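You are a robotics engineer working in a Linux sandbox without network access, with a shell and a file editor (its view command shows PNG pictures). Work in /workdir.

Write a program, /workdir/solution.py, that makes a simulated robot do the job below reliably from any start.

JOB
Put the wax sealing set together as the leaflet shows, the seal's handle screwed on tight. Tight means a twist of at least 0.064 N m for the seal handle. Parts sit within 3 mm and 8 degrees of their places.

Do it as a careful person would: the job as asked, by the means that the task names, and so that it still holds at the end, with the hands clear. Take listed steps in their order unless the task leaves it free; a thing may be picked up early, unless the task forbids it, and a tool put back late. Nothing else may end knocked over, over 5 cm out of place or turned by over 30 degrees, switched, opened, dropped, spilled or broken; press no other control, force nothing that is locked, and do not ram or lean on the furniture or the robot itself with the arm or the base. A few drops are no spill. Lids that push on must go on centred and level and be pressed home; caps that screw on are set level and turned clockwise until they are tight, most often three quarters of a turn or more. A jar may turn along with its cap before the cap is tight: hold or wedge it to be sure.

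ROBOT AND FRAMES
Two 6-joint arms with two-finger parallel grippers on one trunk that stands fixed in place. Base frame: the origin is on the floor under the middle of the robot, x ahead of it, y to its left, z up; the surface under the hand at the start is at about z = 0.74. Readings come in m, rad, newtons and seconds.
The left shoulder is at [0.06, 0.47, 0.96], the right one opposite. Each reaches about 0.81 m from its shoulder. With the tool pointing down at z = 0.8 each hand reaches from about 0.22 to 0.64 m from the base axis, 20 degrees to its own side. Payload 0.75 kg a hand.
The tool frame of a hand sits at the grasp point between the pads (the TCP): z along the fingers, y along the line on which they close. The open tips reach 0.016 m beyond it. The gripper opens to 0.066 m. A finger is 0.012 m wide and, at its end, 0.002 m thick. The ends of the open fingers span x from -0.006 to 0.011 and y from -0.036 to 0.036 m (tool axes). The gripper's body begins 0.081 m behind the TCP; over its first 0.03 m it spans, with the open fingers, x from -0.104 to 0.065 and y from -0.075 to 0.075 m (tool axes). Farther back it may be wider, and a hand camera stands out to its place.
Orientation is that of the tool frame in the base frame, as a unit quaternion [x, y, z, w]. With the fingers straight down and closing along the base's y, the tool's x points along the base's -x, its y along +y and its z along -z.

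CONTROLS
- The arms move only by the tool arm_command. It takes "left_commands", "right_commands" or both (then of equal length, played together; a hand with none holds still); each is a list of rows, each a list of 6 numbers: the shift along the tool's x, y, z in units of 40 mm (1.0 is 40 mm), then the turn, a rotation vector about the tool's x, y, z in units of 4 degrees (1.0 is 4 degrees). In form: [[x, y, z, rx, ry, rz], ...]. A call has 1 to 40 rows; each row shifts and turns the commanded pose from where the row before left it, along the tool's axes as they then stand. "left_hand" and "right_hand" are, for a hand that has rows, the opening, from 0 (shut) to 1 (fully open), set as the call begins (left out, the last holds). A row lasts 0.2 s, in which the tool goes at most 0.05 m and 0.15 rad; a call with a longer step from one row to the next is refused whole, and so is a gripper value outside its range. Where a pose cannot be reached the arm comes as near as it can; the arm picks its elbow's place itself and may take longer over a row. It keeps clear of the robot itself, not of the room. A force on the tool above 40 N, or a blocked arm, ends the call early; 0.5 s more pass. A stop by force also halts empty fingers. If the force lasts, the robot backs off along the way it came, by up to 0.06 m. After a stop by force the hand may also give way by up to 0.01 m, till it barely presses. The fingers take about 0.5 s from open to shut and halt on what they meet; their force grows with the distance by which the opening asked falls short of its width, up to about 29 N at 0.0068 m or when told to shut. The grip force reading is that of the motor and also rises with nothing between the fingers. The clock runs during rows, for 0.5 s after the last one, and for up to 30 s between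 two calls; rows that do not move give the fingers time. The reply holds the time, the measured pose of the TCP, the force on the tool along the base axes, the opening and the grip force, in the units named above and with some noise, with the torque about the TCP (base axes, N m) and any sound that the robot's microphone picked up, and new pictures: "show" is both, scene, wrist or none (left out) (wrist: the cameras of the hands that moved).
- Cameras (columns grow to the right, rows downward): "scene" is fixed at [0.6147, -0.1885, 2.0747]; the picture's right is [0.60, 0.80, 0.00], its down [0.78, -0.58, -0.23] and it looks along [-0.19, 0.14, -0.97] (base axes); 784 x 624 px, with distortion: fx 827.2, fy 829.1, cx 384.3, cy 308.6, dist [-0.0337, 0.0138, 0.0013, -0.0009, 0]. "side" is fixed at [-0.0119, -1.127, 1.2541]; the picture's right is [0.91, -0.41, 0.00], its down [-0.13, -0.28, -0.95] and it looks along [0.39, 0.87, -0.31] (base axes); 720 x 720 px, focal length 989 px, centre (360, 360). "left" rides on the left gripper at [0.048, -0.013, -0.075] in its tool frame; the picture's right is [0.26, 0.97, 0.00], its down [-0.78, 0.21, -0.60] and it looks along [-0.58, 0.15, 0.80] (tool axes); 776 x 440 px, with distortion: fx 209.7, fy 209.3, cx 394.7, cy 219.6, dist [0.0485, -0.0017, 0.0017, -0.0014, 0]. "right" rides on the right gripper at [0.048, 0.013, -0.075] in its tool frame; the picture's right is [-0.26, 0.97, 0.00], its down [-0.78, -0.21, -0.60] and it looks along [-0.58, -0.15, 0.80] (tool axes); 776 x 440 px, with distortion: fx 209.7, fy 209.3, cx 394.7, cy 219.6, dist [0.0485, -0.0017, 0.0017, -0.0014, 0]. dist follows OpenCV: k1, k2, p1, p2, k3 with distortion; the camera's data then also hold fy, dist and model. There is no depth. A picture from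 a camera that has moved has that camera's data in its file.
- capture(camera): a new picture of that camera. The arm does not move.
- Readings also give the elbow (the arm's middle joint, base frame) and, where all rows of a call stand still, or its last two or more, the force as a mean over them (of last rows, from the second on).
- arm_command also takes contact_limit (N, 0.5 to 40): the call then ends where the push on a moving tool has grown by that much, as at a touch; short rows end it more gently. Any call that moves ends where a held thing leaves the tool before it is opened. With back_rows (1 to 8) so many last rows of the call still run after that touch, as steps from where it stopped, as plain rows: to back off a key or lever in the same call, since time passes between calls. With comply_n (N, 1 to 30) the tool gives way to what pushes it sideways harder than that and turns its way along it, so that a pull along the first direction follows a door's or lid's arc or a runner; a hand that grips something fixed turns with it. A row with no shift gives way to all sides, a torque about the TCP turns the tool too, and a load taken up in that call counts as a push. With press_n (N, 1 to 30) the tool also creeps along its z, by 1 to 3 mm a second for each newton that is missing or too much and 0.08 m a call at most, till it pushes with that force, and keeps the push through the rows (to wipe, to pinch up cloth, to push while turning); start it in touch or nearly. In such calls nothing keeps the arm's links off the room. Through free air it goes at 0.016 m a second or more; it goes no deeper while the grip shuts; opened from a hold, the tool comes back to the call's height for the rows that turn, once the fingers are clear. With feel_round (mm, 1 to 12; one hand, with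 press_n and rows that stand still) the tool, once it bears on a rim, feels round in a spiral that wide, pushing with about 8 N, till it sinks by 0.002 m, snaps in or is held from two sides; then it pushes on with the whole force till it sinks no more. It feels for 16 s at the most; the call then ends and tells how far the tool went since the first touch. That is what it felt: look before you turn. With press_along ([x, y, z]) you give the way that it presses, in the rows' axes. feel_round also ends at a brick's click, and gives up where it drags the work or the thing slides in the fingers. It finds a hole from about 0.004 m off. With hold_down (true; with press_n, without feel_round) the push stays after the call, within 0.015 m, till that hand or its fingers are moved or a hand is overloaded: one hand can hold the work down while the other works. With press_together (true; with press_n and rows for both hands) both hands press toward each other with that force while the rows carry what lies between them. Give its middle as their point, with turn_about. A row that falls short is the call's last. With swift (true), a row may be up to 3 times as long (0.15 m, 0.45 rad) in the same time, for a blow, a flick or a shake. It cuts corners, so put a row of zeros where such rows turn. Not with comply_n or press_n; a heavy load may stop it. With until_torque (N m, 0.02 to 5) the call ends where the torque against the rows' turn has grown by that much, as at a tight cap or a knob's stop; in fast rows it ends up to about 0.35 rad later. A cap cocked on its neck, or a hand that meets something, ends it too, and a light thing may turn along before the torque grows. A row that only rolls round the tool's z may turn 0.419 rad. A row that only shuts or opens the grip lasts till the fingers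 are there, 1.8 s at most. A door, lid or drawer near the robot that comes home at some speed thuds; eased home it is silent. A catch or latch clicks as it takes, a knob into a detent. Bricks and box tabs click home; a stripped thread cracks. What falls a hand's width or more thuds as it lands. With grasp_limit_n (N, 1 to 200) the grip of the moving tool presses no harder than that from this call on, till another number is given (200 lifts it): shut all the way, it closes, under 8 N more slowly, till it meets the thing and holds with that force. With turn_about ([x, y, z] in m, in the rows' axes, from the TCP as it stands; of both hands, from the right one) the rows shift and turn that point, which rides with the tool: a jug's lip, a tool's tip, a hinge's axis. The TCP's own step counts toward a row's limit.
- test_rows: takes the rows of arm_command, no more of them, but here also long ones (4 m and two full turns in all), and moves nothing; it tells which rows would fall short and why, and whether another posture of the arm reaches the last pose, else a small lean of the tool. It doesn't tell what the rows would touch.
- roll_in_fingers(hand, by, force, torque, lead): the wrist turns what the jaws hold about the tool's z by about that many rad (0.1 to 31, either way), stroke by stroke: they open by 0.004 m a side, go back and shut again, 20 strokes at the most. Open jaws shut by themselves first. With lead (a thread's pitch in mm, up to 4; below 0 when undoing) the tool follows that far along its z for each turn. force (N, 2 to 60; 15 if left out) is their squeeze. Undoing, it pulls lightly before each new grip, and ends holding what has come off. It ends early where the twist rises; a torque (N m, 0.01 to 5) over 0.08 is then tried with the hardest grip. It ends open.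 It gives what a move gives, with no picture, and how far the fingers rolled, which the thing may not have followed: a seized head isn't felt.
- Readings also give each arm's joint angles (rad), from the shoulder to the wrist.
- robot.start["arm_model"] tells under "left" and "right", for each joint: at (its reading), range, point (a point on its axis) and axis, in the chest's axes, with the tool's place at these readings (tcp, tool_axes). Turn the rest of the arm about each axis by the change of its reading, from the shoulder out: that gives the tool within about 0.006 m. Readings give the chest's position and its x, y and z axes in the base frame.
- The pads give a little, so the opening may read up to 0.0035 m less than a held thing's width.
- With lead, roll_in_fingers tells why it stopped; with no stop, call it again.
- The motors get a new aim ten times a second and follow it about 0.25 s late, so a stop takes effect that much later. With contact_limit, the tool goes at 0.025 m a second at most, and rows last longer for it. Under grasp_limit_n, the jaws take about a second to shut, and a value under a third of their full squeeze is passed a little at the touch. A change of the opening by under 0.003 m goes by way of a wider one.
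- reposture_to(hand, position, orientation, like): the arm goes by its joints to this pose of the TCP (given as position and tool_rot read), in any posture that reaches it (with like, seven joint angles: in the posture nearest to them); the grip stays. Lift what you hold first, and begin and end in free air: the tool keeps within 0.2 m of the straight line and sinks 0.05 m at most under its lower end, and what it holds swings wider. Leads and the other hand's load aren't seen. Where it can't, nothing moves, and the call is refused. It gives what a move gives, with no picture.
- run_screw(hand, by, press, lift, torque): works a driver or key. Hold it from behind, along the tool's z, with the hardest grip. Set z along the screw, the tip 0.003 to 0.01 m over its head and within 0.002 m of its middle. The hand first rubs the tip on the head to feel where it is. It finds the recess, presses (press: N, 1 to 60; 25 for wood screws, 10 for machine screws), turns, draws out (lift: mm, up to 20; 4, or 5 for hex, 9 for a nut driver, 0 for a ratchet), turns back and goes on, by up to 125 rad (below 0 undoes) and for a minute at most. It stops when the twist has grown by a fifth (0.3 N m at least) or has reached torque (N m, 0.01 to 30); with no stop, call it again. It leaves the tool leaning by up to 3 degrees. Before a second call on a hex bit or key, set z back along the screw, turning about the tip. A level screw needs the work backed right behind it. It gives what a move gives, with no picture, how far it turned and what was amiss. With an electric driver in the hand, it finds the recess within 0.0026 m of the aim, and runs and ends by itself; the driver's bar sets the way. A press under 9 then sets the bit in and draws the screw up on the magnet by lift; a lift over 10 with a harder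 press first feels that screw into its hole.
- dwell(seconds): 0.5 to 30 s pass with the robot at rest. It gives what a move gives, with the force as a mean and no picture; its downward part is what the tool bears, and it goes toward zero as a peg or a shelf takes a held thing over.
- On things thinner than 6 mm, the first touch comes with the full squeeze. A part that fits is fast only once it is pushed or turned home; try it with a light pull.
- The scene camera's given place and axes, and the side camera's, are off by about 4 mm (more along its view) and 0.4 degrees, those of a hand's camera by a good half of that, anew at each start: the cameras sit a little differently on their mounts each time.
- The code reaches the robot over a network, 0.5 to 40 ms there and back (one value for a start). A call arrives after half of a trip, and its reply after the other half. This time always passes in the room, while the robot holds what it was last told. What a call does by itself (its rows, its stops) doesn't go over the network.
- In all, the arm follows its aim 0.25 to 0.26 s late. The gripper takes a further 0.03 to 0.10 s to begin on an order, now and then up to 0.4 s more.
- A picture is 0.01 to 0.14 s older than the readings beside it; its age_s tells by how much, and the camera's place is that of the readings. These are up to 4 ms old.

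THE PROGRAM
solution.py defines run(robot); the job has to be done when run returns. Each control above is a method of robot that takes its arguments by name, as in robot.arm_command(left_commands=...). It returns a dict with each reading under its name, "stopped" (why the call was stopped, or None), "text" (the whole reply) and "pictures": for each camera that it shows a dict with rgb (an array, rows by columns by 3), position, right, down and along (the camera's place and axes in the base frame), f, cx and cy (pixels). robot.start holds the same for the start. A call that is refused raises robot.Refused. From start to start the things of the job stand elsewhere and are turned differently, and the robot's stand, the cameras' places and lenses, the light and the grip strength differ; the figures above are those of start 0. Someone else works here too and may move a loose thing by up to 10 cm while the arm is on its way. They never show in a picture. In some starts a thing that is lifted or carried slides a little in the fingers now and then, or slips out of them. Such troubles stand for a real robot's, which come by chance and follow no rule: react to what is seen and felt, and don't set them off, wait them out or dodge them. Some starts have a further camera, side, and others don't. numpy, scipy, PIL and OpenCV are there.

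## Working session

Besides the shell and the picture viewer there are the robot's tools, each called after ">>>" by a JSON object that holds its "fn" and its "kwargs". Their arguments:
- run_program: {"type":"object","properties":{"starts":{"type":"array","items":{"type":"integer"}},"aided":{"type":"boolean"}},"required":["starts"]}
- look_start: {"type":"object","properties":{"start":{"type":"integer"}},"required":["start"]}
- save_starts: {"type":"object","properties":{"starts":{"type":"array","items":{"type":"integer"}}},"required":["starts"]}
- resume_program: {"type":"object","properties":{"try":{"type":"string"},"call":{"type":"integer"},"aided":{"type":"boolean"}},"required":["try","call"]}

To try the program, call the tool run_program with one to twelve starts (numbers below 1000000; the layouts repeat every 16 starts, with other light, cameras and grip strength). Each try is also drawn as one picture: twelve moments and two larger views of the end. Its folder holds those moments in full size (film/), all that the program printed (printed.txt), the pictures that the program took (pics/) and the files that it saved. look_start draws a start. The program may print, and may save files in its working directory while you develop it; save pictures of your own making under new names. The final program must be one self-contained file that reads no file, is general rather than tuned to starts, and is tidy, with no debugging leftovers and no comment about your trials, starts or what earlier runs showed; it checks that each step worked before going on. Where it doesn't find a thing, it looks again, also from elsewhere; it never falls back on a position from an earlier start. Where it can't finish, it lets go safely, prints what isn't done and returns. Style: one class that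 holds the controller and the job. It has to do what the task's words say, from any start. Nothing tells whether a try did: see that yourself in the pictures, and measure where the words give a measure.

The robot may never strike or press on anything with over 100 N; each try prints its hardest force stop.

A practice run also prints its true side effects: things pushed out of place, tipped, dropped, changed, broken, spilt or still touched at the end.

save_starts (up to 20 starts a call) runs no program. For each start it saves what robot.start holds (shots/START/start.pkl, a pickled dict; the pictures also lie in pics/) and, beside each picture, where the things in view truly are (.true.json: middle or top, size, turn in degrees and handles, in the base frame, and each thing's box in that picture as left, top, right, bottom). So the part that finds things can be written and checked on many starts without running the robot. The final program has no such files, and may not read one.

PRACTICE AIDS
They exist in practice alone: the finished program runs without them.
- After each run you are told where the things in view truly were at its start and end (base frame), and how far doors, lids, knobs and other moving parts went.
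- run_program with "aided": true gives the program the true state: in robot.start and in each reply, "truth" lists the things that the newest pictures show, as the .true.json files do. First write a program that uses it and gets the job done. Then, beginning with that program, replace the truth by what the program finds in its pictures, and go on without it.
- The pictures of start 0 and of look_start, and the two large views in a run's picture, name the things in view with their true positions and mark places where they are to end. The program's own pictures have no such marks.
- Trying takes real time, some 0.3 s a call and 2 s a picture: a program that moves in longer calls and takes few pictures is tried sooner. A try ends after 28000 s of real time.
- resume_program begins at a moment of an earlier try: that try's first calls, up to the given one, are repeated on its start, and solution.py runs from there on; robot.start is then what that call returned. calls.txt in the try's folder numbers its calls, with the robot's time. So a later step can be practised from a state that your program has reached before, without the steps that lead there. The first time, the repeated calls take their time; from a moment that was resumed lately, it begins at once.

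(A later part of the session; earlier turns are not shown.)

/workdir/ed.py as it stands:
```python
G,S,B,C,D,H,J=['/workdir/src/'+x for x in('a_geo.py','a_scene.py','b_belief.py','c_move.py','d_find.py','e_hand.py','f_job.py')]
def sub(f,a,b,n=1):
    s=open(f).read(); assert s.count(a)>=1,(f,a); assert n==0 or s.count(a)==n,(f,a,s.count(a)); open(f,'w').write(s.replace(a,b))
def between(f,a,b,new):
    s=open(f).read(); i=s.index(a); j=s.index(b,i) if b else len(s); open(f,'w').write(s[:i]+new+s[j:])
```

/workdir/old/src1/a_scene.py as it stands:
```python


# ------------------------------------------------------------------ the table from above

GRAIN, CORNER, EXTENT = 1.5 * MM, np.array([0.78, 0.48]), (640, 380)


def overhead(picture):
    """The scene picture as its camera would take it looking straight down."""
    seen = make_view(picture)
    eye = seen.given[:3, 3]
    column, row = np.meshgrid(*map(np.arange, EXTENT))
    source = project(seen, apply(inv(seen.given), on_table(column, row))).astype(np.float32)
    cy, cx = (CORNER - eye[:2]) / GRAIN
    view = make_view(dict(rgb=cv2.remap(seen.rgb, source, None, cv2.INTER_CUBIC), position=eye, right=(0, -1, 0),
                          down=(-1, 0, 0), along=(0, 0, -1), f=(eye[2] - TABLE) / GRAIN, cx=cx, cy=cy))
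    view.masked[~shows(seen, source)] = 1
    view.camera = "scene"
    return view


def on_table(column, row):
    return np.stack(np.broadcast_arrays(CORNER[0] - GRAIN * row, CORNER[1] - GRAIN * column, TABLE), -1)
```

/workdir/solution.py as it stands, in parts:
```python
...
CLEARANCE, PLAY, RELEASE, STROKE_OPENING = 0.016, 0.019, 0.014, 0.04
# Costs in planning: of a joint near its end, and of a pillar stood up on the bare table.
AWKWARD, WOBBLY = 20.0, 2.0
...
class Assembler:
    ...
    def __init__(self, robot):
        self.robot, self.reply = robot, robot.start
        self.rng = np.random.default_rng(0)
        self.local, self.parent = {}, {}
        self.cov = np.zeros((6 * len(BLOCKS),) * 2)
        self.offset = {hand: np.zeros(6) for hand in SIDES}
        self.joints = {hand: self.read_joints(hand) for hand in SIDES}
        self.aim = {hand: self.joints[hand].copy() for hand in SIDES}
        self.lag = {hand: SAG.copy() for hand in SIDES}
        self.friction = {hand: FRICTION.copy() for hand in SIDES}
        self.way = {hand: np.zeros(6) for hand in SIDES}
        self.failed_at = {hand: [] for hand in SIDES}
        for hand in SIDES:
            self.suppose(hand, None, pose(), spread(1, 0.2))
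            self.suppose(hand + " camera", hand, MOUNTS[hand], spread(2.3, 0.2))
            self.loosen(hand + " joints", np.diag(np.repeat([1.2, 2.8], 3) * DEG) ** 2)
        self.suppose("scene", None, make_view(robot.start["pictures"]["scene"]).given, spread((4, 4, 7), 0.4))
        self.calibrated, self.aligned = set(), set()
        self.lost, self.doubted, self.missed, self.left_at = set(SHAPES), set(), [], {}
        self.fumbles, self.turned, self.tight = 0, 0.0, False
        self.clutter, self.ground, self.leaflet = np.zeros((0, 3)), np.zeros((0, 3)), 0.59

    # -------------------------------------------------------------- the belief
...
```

```bash
cd /workdir; sed -n 1,149p src/a_geo.py; sed -n 420,560p src/a_geo.py; cat src/a_scene.py
```

```text
"""Puts the wax sealing set together: tealight, pillars, ring, spoon, seal head, seal handle.

The program keeps one belief (an extended Kalman filter) about the arms' joint errors, the cameras'
mounts and the pose of every part. Each picture corrects it by matching the parts' edges, and every
grasp and every placing is steered by that belief and checked in a new picture.
"""
from itertools import product
from types import SimpleNamespace

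import cv2
import numpy as np
from scipy.optimize import linprog
from scipy.spatial import cKDTree
from scipy.spatial.transform import Rotation

MM, DEG = 1e-3, np.pi / 180
UP = np.array([0.0, 0.0, 1.0])
TABLE, LEAFLET_LEAN = 0.74, 26 * DEG


# ------------------------------------------------------------------ rigid motions

def rot(vector):
    return cv2.Rodrigues(np.array(vector, float))[0]


def rotvec(matrix):
    return Rotation.from_matrix(matrix).as_rotvec()


def pose(position=(0, 0, 0), axes=None):
    T = np.eye(4)
    T[:3, 3] = position
    if axes is not None:
        T[:3, :3] = axes
    return T


def flat(x, y, z, yaw=0.0):
    return pose((x, y, z), rot((0, 0, yaw)))


def inv(T):
    return pose(-T[:3, :3].T @ T[:3, 3], T[:3, :3].T)


def apply(T, points):
    return np.asarray(points, float) @ T[:3, :3].T + T[:3, 3]


def nudge(T, step):
    """T shifted by step[:3] and turned about its own origin by step[3:], both in the outer axes."""
    return pose(T[:3, 3] + step[:3], rot(step[3:]) @ T[:3, :3])


def gap(A, B):
    """The step that nudges A to B."""
    return np.r_[B[:3, 3] - A[:3, 3], rotvec(B[:3, :3] @ A[:3, :3].T)]


def raised(T, height):
    return pose(T[:3, 3] + height * UP, T[:3, :3])


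def yaw_of(T):
    return np.arctan2(T[1, 0], T[0, 0])


def tilt_of(T):
    return np.arccos(np.clip(T[..., 2, 2], -1, 1))


def wrap(angle, period=2 * np.pi):
    return (angle + period / 2) % period - period / 2


def norm(v):
    return np.linalg.norm(v, axis=-1)


def unit(v):
    return v / np.maximum(norm(v), 1e-12)[..., None]


def heading(angle):
    return np.stack([np.cos(angle), np.sin(angle), np.zeros_like(angle, float)], -1)


def circle(radius, height, count=8):
    return radius * heading((np.arange(count) + 0.5) * 2 * np.pi / count) + height * UP


def lever(point):
    """Turns a small motion given at the origin into the same motion given at point."""
    A = np.eye(6)
    A[:3, 3:] = np.cross(point, np.eye(3))
    return A


def spread(shift, turn):
    """Variances of a pose from its doubt in mm and degrees (one number or three for each)."""
    return np.diag(np.r_[np.ones(3) * shift * MM, np.ones(3) * turn * DEG] ** 2)


# ------------------------------------------------------------------ solids and their edges

def edge_rows(points, tangents, one, other, sharp):
    """Edge samples as rows of point, tangent, the normals of the two faces, and whether they form a crease."""
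    return np.stack(np.broadcast_arrays(points, tangents, one, other, np.full(3, float(sharp))), 1)


def lathe(profile, at=(0, 0, 0), axes=None, hole=False, bands=(), unseen=()):
    """A solid of revolution, or a round hole, from (radius, height) pairs in mm, bottom first."""
    r, z = np.array(profile, float).T * MM
    frame = pose(np.array(at) * MM, axes)
    back = inv(frame)
    walls = unit(np.c_[np.diff(z), -np.diff(r)]) * (-1 if hole else 1)
    faces = np.vstack([[0, 1 if hole else -1], walls, [0, 1]])
    rims = [np.zeros((0, 5, 3))]
    for i in set(range(len(r))) - set(unseen):
        out = heading(np.linspace(0, 2 * np.pi, max(16, int(2 * np.pi * r[i] / MM)), endpoint=False))
        one, other = ((m[0] * out + m[1] * UP) @ frame[:3, :3].T for m in faces[i:i + 2])
        rims.append(edge_rows(apply(frame, r[i] * out + z[i] * UP), np.cross(UP, out) @ frame[:3, :3].T,
                              one, other, faces[i] @ faces[i + 1] < 0.75 or i in bands))
    heights = np.zeros(0) if hole else np.arange(z[0] + MM / 2, z[-1], MM)
    radii, slopes = np.interp(heights, z, r), walls[np.searchsorted(z, heights) - 1]

    def depth(points):
        p = apply(back, points)
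        side = np.interp(p[..., 2], z, r) - np.hypot(p[..., 0], p[..., 1])
        return np.minimum(np.minimum(side, z[-1] - p[..., 2] + hole), p[..., 2] - z[0])

    def flanks(eye):
        eye = apply(back, eye)
        cosine = (radii - slopes[:, 1] / slopes[:, 0] * (eye[2] - heights)) / (np.hypot(*eye[:2]) + 1e-9)
        stride = max(1, int(0.6 * norm(eye) / (np.hypot(*eye[:2]) + MM)))
        for side in (-1, 1):
            out = heading(np.arctan2(eye[1], eye[0]) + side * np.arccos(np.clip(cosine, -1, 1)))
            rows = np.stack([radii[:, None] * out + heights[:, None] * UP - back[:3, 3],
                             slopes[:, :1] * UP - slopes[:, 1:] * out, out], 1)
            yield rows[np.abs(cosine) < 0.97][::stride] @ frame[:3, :3].T

    sides = [apply(frame, circle(radius, height)) for radius, height in zip(radii[4::7], heights[4::7])]
    return SimpleNamespace(hole=hole, depth=depth, rims=np.concatenate(rims), flanks=flanks, sides=sides)


def slab(size, at=(0, 0, 0), radius=0.0, hole=False):
    """A box, or a pocket, with its upright edges rounded; sizes in mm, at is the middle of its base."""
    half, height, at, radius = np.array(size[:2]) / 2 * MM, size[2] * MM, np.array(at) * MM, radius * MM
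    stride = max(1, round(2.4 * norm(eye - (body.low + body.high) / 2) / view.focal[0] / MM))
    rims = body.rims[::stride]
    one, other = (((eye - rims[:, 0]) * rims[:, k]).sum(1) > 0 for k in (2, 3))
    border = one != other
    edge = border | (one & other & (rims[:, 4, 0] > 0))
    rows = np.stack([rims[:, 0], rims[:, 1], (rims[:, 2] + rims[:, 3]) * border[:, None]], 1)[edge]
    rows = np.concatenate([rows] + [f[::stride] for piece in body.pieces for f in piece.flanks(eye)])
    seen = apply(T, rows[:, 0])
    rows = rows[(seen[:, 2] > 0.02) & shows(view, project(view, seen))]
    for blocker, U in [(body, T), *others]:
        back = inv(U)
        rows = rows[~hidden_by(blocker, apply(back @ T, rows[:, 0]), back[:3, 3])]
    if len(rows) < 2:
        return rows
    pixels, normals = edge_pixels(view, T, rows)
    a, b = cKDTree(pixels).query_pairs(3.2, output_type="ndarray").T
    aside = np.abs(((pixels[a] - pixels[b]) * normals[a]).sum(1))
    behind = np.abs(((rows[a, 0] - rows[b, 0]) * unit(eye - rows[a, 0])).sum(1))
    twins = (np.abs((normals[a] * normals[b]).sum(1)) > 0.9) & ((aside > 0.6) | (behind > 2 * stride * MM))
    blurred = np.r_[a[twins], b[twins]]
    return np.delete(rows, blurred[norm(rows[blurred, 2]) == 0], 0)


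def edge_pixels(view, T, rows):
    """Where edge rows fall in the picture, and their normals there, pointing out of the shape."""
    pixels, ahead, out = (project(view, apply(T, rows[:, 0] + step * 1e-4)) for step in (0, rows[:, 1], rows[:, 2]))
    normals = unit(ahead - pixels)[:, ::-1] * [1, -1]
    return pixels, normals * np.where(((out - pixels) * normals).sum(1) < 0, -1, 1)[:, None]


def find_edges(view, pixels, normals, reach):
    """For each pixel the offset of the likeliest edge along its normal, and that edge's strength."""
    offsets = np.arange(-reach - 1, reach + 1.01, 0.5)
    profile = 0
    for side in (-0.7, 0.7):
        at = (pixels + side * normals[:, ::-1] * [1, -1])[:, None] + normals[:, None] * offsets[:, None]
        profile = profile + cv2.remap(view.tones, at.astype(np.float32), None, cv2.INTER_CUBIC,
                                      borderMode=cv2.BORDER_REPLICATE) / 2
    scale = 2 * np.sqrt(np.maximum(profile.mean(1, keepdims=True), 0) + 8)
    strength = norm((profile[:, 2:] - profile[:, :-2]) / scale)
    middle = strength[:, 1:-1]
    peak = (middle >= strength[:, :-2]) & (middle > strength[:, 2:])
    best = (peak * np.sqrt(middle) * np.exp(-0.5 * (offsets[2:-2] / (0.6 * reach)) ** 2)).argmax(1)
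    index = np.arange(len(pixels))
    a, b, c = (strength[index, best + k] for k in range(3))
    between = np.clip(0.25 * (c - a) / np.maximum(2 * b - a - c, 1e-6), -0.25, 0.25)
    return offsets[best + 2] + between, b * peak[index, best]


def edge_maps(view, blur):
    """How much each pixel looks like an edge, as a vector at twice the angle of the edge's normal."""
    if not view.maps:
        roots = np.sqrt(view.tones + 8)
        dx, dy = cv2.Sobel(roots, -1, 1, 0, scale=1 / 8), cv2.Sobel(roots, -1, 0, 1, scale=1 / 8)
        xx, xy, yy = (cv2.transform(a * b, np.ones((1, 3))) for a, b in ((dx, dx), (dx, dy), (dy, dy)))
        strength = np.sqrt(xx + yy) + 1e-6
        gain = strength / (strength + 0.35) / (cv2.magnitude(xx - yy, 2 * xy) + 1e-6)
        gain *= np.minimum(strength / cv2.dilate(strength, np.ones((3, 3))), 1) ** 2 * (view.masked == 0)
        view.maps[0] = np.dstack([(xx - yy) * gain, 2 * xy * gain])
    if blur not in view.maps:
        view.maps[blur] = cv2.GaussianBlur(view.maps[0], (0, 0), blur) * (1 + blur)
    return view.maps[blur]


def edge_scores(view, poses, rows, blur):
    """How well the edge rows fit the picture at each of many poses (camera frame)."""
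    turn, shift = poses[:, :3, :3].transpose(0, 2, 1), poses[:, None, :3, 3]
    pixels = project(view, rows[:, 0] @ turn + shift)
    x, y = np.moveaxis(unit(project(view, (rows[:, 0] + 1e-4 * rows[:, 1]) @ turn + shift) - pixels), -1, 0)
    found = cv2.remap(edge_maps(view, blur), pixels.astype(np.float32), None, cv2.INTER_LINEAR)
    return np.maximum(found[..., 0] * (y * y - x * x) - found[..., 1] * 2 * x * y, -0.05).mean(1)


def nudged_poses(T, steps):
    poses = np.tile(T, (len(steps), 1, 1))
    poses[:, :3, :3] = Rotation.from_rotvec(steps[:, 3:]).as_matrix() @ T[:3, :3]
    poses[:, :3, 3] += steps[:, :3]
    return poses


def search_edges(view, T, rows, doubt, pixels, rng):
    """The step from T, drawn by its doubt (that many pixels wide), at which the edge rows fit best."""
    rows = rows[::max(1, len(rows) // 70)]
    root = np.linalg.cholesky(doubt)
    best, width, count = np.zeros((1, 6)), 1.2, int(np.clip(250 * pixels, 400, 3000))
    while True:
        draws = np.r_[best, best[rng.integers(len(best), size=count)] + width * rng.normal(size=(count, 6))]
        blur = int(np.clip(round(width * pixels / 3), 1, 3))
        scores = edge_scores(view, nudged_poses(T, draws @ root.T), rows, blur) - 0.002 * (draws ** 2).sum(1)
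        best = draws[np.argsort(-scores)[:12]]
        if width * pixels < 1.0:
            return root @ best[0]
        width, count = width * 0.45, max(400, count * 2 // 3)


def pixel_slopes(view, T, rows, normals):
    """How far each edge row moves along its normal in the picture for a step of T."""
    points = apply(T, rows[:, 0])
    slopes = np.column_stack([((project(view, points + step) - project(view, points)) * normals).sum(1) / 1e-5
                              for step in np.eye(3) * 1e-5])
    return np.c_[slopes, np.cross(points - T[:3, 3], slopes)]


def fit_edges(view, T, rows, doubt, step):
    """Refines the step from T; gives it, the picture's information on it, and the share of edges found."""
    prior = np.zeros((7, 7))
    prior[:6, :6], prior[6, 6] = np.linalg.inv(doubt), 1 / 0.25 ** 2
    guess, border = np.r_[step, 0.0], norm(rows[:, 2]) > 0
    for reach in (3, 2, 1.5):
        U = nudge(T, guess[:6])
        pixels, normals = edge_pixels(view, U, rows)
        slopes = np.c_[pixel_slopes(view, U, rows, normals), border]
        offsets, strength = find_edges(view, pixels, normals, reach)
        wanted = offsets + slopes[:, :6] @ guess[:6]
        trust = np.clip(strength / 0.25 - 0.6, 0, 1) / (0.3 ** 2 * max(2, len(rows) / 40))
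        for _ in range(3):
            misses = wanted - slopes @ guess
            weights = trust / (1 + (misses / (reach / 3)) ** 2) ** 2
            information = slopes.T @ (slopes * weights[:, None])
            guess = np.linalg.solve(information + prior, slopes.T @ (weights * wanted))
    swell = information[:6, 6]
    return (guess[:6], information[:6, :6] - np.outer(swell, swell) / (information[6, 6] + prior[6, 6]),
            np.mean((np.abs(misses) < 0.8) & (strength > 0.25)))


def locate(view, T, rows, doubt, rng):
    """Finds edge rows near the pose T (camera frame): the pose, the information on it, the share of edges."""
    doubt = doubt + spread(0.1, 0.1)
    slopes = pixel_slopes(view, T, rows, edge_pixels(view, T, rows)[1])
    pixels = np.sqrt(np.mean((slopes @ doubt * slopes).sum(1)))
    step = search_edges(view, T, rows, doubt, pixels, rng) if pixels > 0.9 else np.zeros(6)
    step, information, share = fit_edges(view, T, rows, doubt, step)
    return SimpleNamespace(pose=nudge(T, step), information=information, share=share)


# ------------------------------------------------------------------ the table from above

# The picture from above: a pixel's size, its far left corner on the table, its columns and rows.
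GRAIN, CORNER, EXTENT = 1.5 * MM, np.array([0.78, 0.48]), (640, 380)
DARK_WOOD, LIGHT_WOOD = [(0.22, -0.13, -0.5, 0.1, 0.09, 0.35)], [(0.19, -0.28, 0.08, 0.09, 0.1, 0.25)]
WHITE = [(0.01, -0.03, 0.4, 0.08, 0.12, 0.17)]
RED = [(0.5, -0.1, -0.55, 0.15, 0.15, 0.4), (0.85, -0.08, -1.1, 0.25, 0.15, 0.45)]
BRASS = [(0.25, -1.0, -0.1, 0.15, 0.3, 0.55), (0.08, -0.35, 0.1, 0.07, 0.15, 0.45), *WHITE]
BARE = [(0, 0, -0.15, 0.06, 0.06, 0.4)]


def looks(tint, patches, period, *rests, gaps=()):
    """How a thing shows from above: its colour at these points, after what turn it looks the same, how it lies.

    A tint lists log(red / green), log(blue / green) and log(green) against the table, then their tolerances.
    A rest is a height and a pitch (mm, degrees). Gaps are points at which it has another colour.
    """
    poses = [pose((0, 0, z * MM), rot((0, pitch * DEG, 0))) for z, pitch in rests]
    return SimpleNamespace(tint=np.array(tint), patches=np.array(patches) * MM, gaps=np.reshape(gaps, (-1, 3)) * MM,
                           period=period * DEG, rests=poses)


LOOKS = {
    "board": looks(DARK_WOOD, list(product((15, 30, 75), (-35, -22, 22, 35), [14])), 360, (0, 0),
                   gaps=STOVE + circle(10, 12)),
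    "rack": looks(LIGHT_WOOD, list(product((-84, -46, 0, 46, 84), (-18, 18), [11.7])), 180, (0, 0)),
    "ring": looks(DARK_WOOD, circle(23, 9.7), 120, (0, 0), gaps=HOLES + 8 * UP),
    "spoon": looks(RED, circle(6, -5), 360, (15, 6.6)),
    "tealight": looks(WHITE, circle(11, 15), 0, (0, 0)),
    "handle": looks(RED, circle(5, 52), 0, (0, 0), (7, 83.5)),
    "head": looks(BRASS, circle(8, 7), 90, (0, 0), (11.9, 90), (17, 141)),
    **dict.fromkeys(PILLARS, looks(BRASS, list(product([0], (-3.7, 0, 3.7), range(12, 45, 8))), 0, (6, 90), (0, 0))),
}


def on_table(column, row):
    return np.stack(np.broadcast_arrays(CORNER[0] - GRAIN * row, CORNER[1] - GRAIN * column, TABLE), -1)


def lifted(points, eye, height):
    """Where the rays from eye to these points pass that high over the table."""
    return eye + (points - eye) * (1 - height / (eye[2] - TABLE))


def overhead(view, T):
    """The view of a camera at T, redrawn as if it looked straight down, with its colours against the table's."""
    points = on_table(*np.meshgrid(*map(np.arange, EXTENT)))
    source = project(view, apply(inv(T), points)).astype(np.float32)
    cy, cx = (CORNER - T[:2, 3]) / GRAIN
    top = make_view(dict(rgb=cv2.remap(view.rgb, source, None, cv2.INTER_CUBIC), position=T[:3, 3], cx=cx, cy=cy,
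                         right=(0, -1, 0), down=(-1, 0, 0), along=(0, 0, -1), f=(T[2, 3] - TABLE) / GRAIN))
    top.masked[~shows(view, source)] = 1
    colours = np.log(top.tones + 8) @ np.array([[1, 0, 0], [-1, -1, 1], [0, 1, 0]], np.float32)
    middle = (np.abs(points[..., :2] - (0.47, 0)) < (0.12, 0.3)).all(-1) & (top.masked == 0)
    top.colours = colours - np.median(colours[middle], 0)
    return top


def tinted(colours, tint):
    """How well colours fit a tint, from 0 to 1."""
    return np.max([np.exp(-0.5 * (((colours - t[:3]) / t[3:]) ** 2).sum(-1)) for t in np.array(tint, np.float32)], 0)


def likely_places(top, name, rest, farthest):
    """The poses on the table, up to so far ahead, at which a thing resting that way best fits the view from above."""
    look, eye, body = LOOKS[name], top.given[:3, 3], SHAPES[name]
    period = look.period if tilt_of(rest) < 0.5 else 2 * np.pi
    anchor = apply(rest, look.patches.mean(0))
    centred = pose(anchor * [-1, -1, 0]) @ rest
    reach = norm(apply(centred, body.skin)[:, :2]).max()
    half = int(reach / GRAIN / (1 - 0.07 / (eye[2] - TABLE))) + 16
    layers = [np.maximum(edge_maps(top, 1) @ np.float32(way[:2]), -0.05) for way in circle(1, 0, 12)]
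    colour = tinted(top.colours, look.tint)
    layers = np.pad(layers + [0.4 * colour, -0.2 * cv2.blur(colour, (3, 3))], ((0, 0), (half, half), (half, half)))
    unmasked = SimpleNamespace(**{**vars(top), "masked": 0 * top.masked})
    best, yaws = np.zeros((2, *EXTENT[::-1]), np.float32)
    for yaw in np.linspace(0, period, int(period * reach / (3 * GRAIN)) + 1, endpoint=False):
        T = inv(top.given) @ flat(*np.clip(eye[:2], (0.4, -0.1), (0.5, 0.1)), TABLE, yaw) @ centred
        rows = outline(unmasked, body, T)
        pixels, normals = edge_pixels(top, T, rows[::len(rows) // 150 + 1])
        ways = np.floor(np.arctan2(*normals.T[::-1]) / np.pi * 12).astype(int) % 12
        patches, gaps = (project(top, apply(T, points)) for points in (look.patches, look.gaps))
        score = np.zeros_like(best)
        for at, kinds in ((pixels, ways), (patches, [12] * len(patches)), (gaps, [13] * len(gaps))):
            at = np.clip(np.rint(at - project(top, apply(T, look.patches.mean(0)))).astype(int) + half, 0, 2 * half)
            for k, (x, y) in zip(kinds, at):
                cv2.scaleAdd(layers[k, y:y + EXTENT[1], x:x + EXTENT[0]], 1 / len(at), score, score)
        yaws[score > best], best = yaw, np.maximum(best, score)
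    best[:int((CORNER[0] - farthest) / GRAIN)] = 0
    peaks = np.argwhere((best == cv2.dilate(best, np.ones((15, 15)))) & (best > 0.3))
    for row, column in peaks[np.argsort(-best[tuple(peaks.T)])[:15]]:
        yield flat(*lifted(on_table(column, row), eye, anchor[2])[:2], TABLE, yaws[row, column]) @ centred


def standing_places(view, back, name, centre, farthest):
    """The poses near centre at which a tall round thing, standing on the table, best fits a view (back: its frame)."""
    steps = np.arange(-0.12, 0.12, MM)
    points = np.r_[centre[:2], TABLE] + np.stack(np.broadcast_arrays(steps[:, None], steps, 0), -1).reshape(-1, 3)
    facing = np.arctan2(*(points - inv(back)[:3, 3]).T[1::-1])
    poses = nudged_poses(pose(), np.c_[points, facing[:, None] * UP])
    plain = shows(view, project(view, apply(back, points + 0.03 * UP))) & (points[:, 0] < farthest)
    rows = outline(view, SHAPES[name], back @ poses[np.argmin(norm(points[:, :2] - centre[:2]) + ~plain)])
    if len(rows) >= 12:
        scores = [edge_scores(view, back @ some, rows[::len(rows) // 60 + 1], 1) for some in np.array_split(poses, 4)]
        scores = (plain * np.concatenate(scores)).reshape(len(steps), -1)
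        peaks = np.flatnonzero((scores == cv2.dilate(scores, np.ones((7, 7)))) & (scores > 0.1))
        yield from poses[peaks[np.argsort(-scores.flat[peaks])[:20]]]


def leaflet_foot(top, board):
    """How far ahead the leaflet stands: the first long edge across the table behind the board."""
    far, y = apply(board, SHAPES["board"].skin)[:, 0].max(), np.linspace(-0.17, 0.17, 110)
    feet, slants = np.arange(far + 0.008, far + 0.16, GRAIN), np.linspace(-0.1, 0.1, 21)
    x = feet[:, None, None] + slants[:, None] * y
    pixels = np.stack(np.broadcast_arrays(CORNER[1] - board[1, 3] - y, CORNER[0] - x), -1) / GRAIN
    pixels = pixels.reshape(-1, len(y), 2).astype(np.float32)
    level = -cv2.remap(edge_maps(top, 1)[..., 0], pixels, None, cv2.INTER_LINEAR)
    lines = level.mean(1).reshape(x.shape[:2]).max(1)
    return feet[np.argmax(lines > max(0.2, 0.5 * lines.max()))]
```

```bash
cd /workdir; python - <<'E'
from ed import *
sub(B,'''# Costs in planning:''','''# How far ahead the hands may go over the table until the leaflet has been seen (m).
BLIND_REACH = 0.59
# Costs in planning:''')
sub(B,'np.zeros((0, 3)), 0.59\n','np.zeros((0, 3)), BLIND_REACH\n')
E
cat src/*.py > solution.py; python -m py_compile solution.py && awk '{ if (length>m) m=length } END {print NR, m}' solution.py; grep -nE 'open\(|pickle|truth|print\(' solution.py; cp -r src old/src_043; md5sum solution.py
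```

```text
1716 122
1698:                print("Step failed:", trouble)
1710:                print(f"The {hand} hand could not withdraw:", trouble)
1712:        print("Not done: " + ", ".join(undone) if undone else "The set is together and the handle is tight.")
92ebe43b09a9fa09194a1ec619434736  solution.py
```

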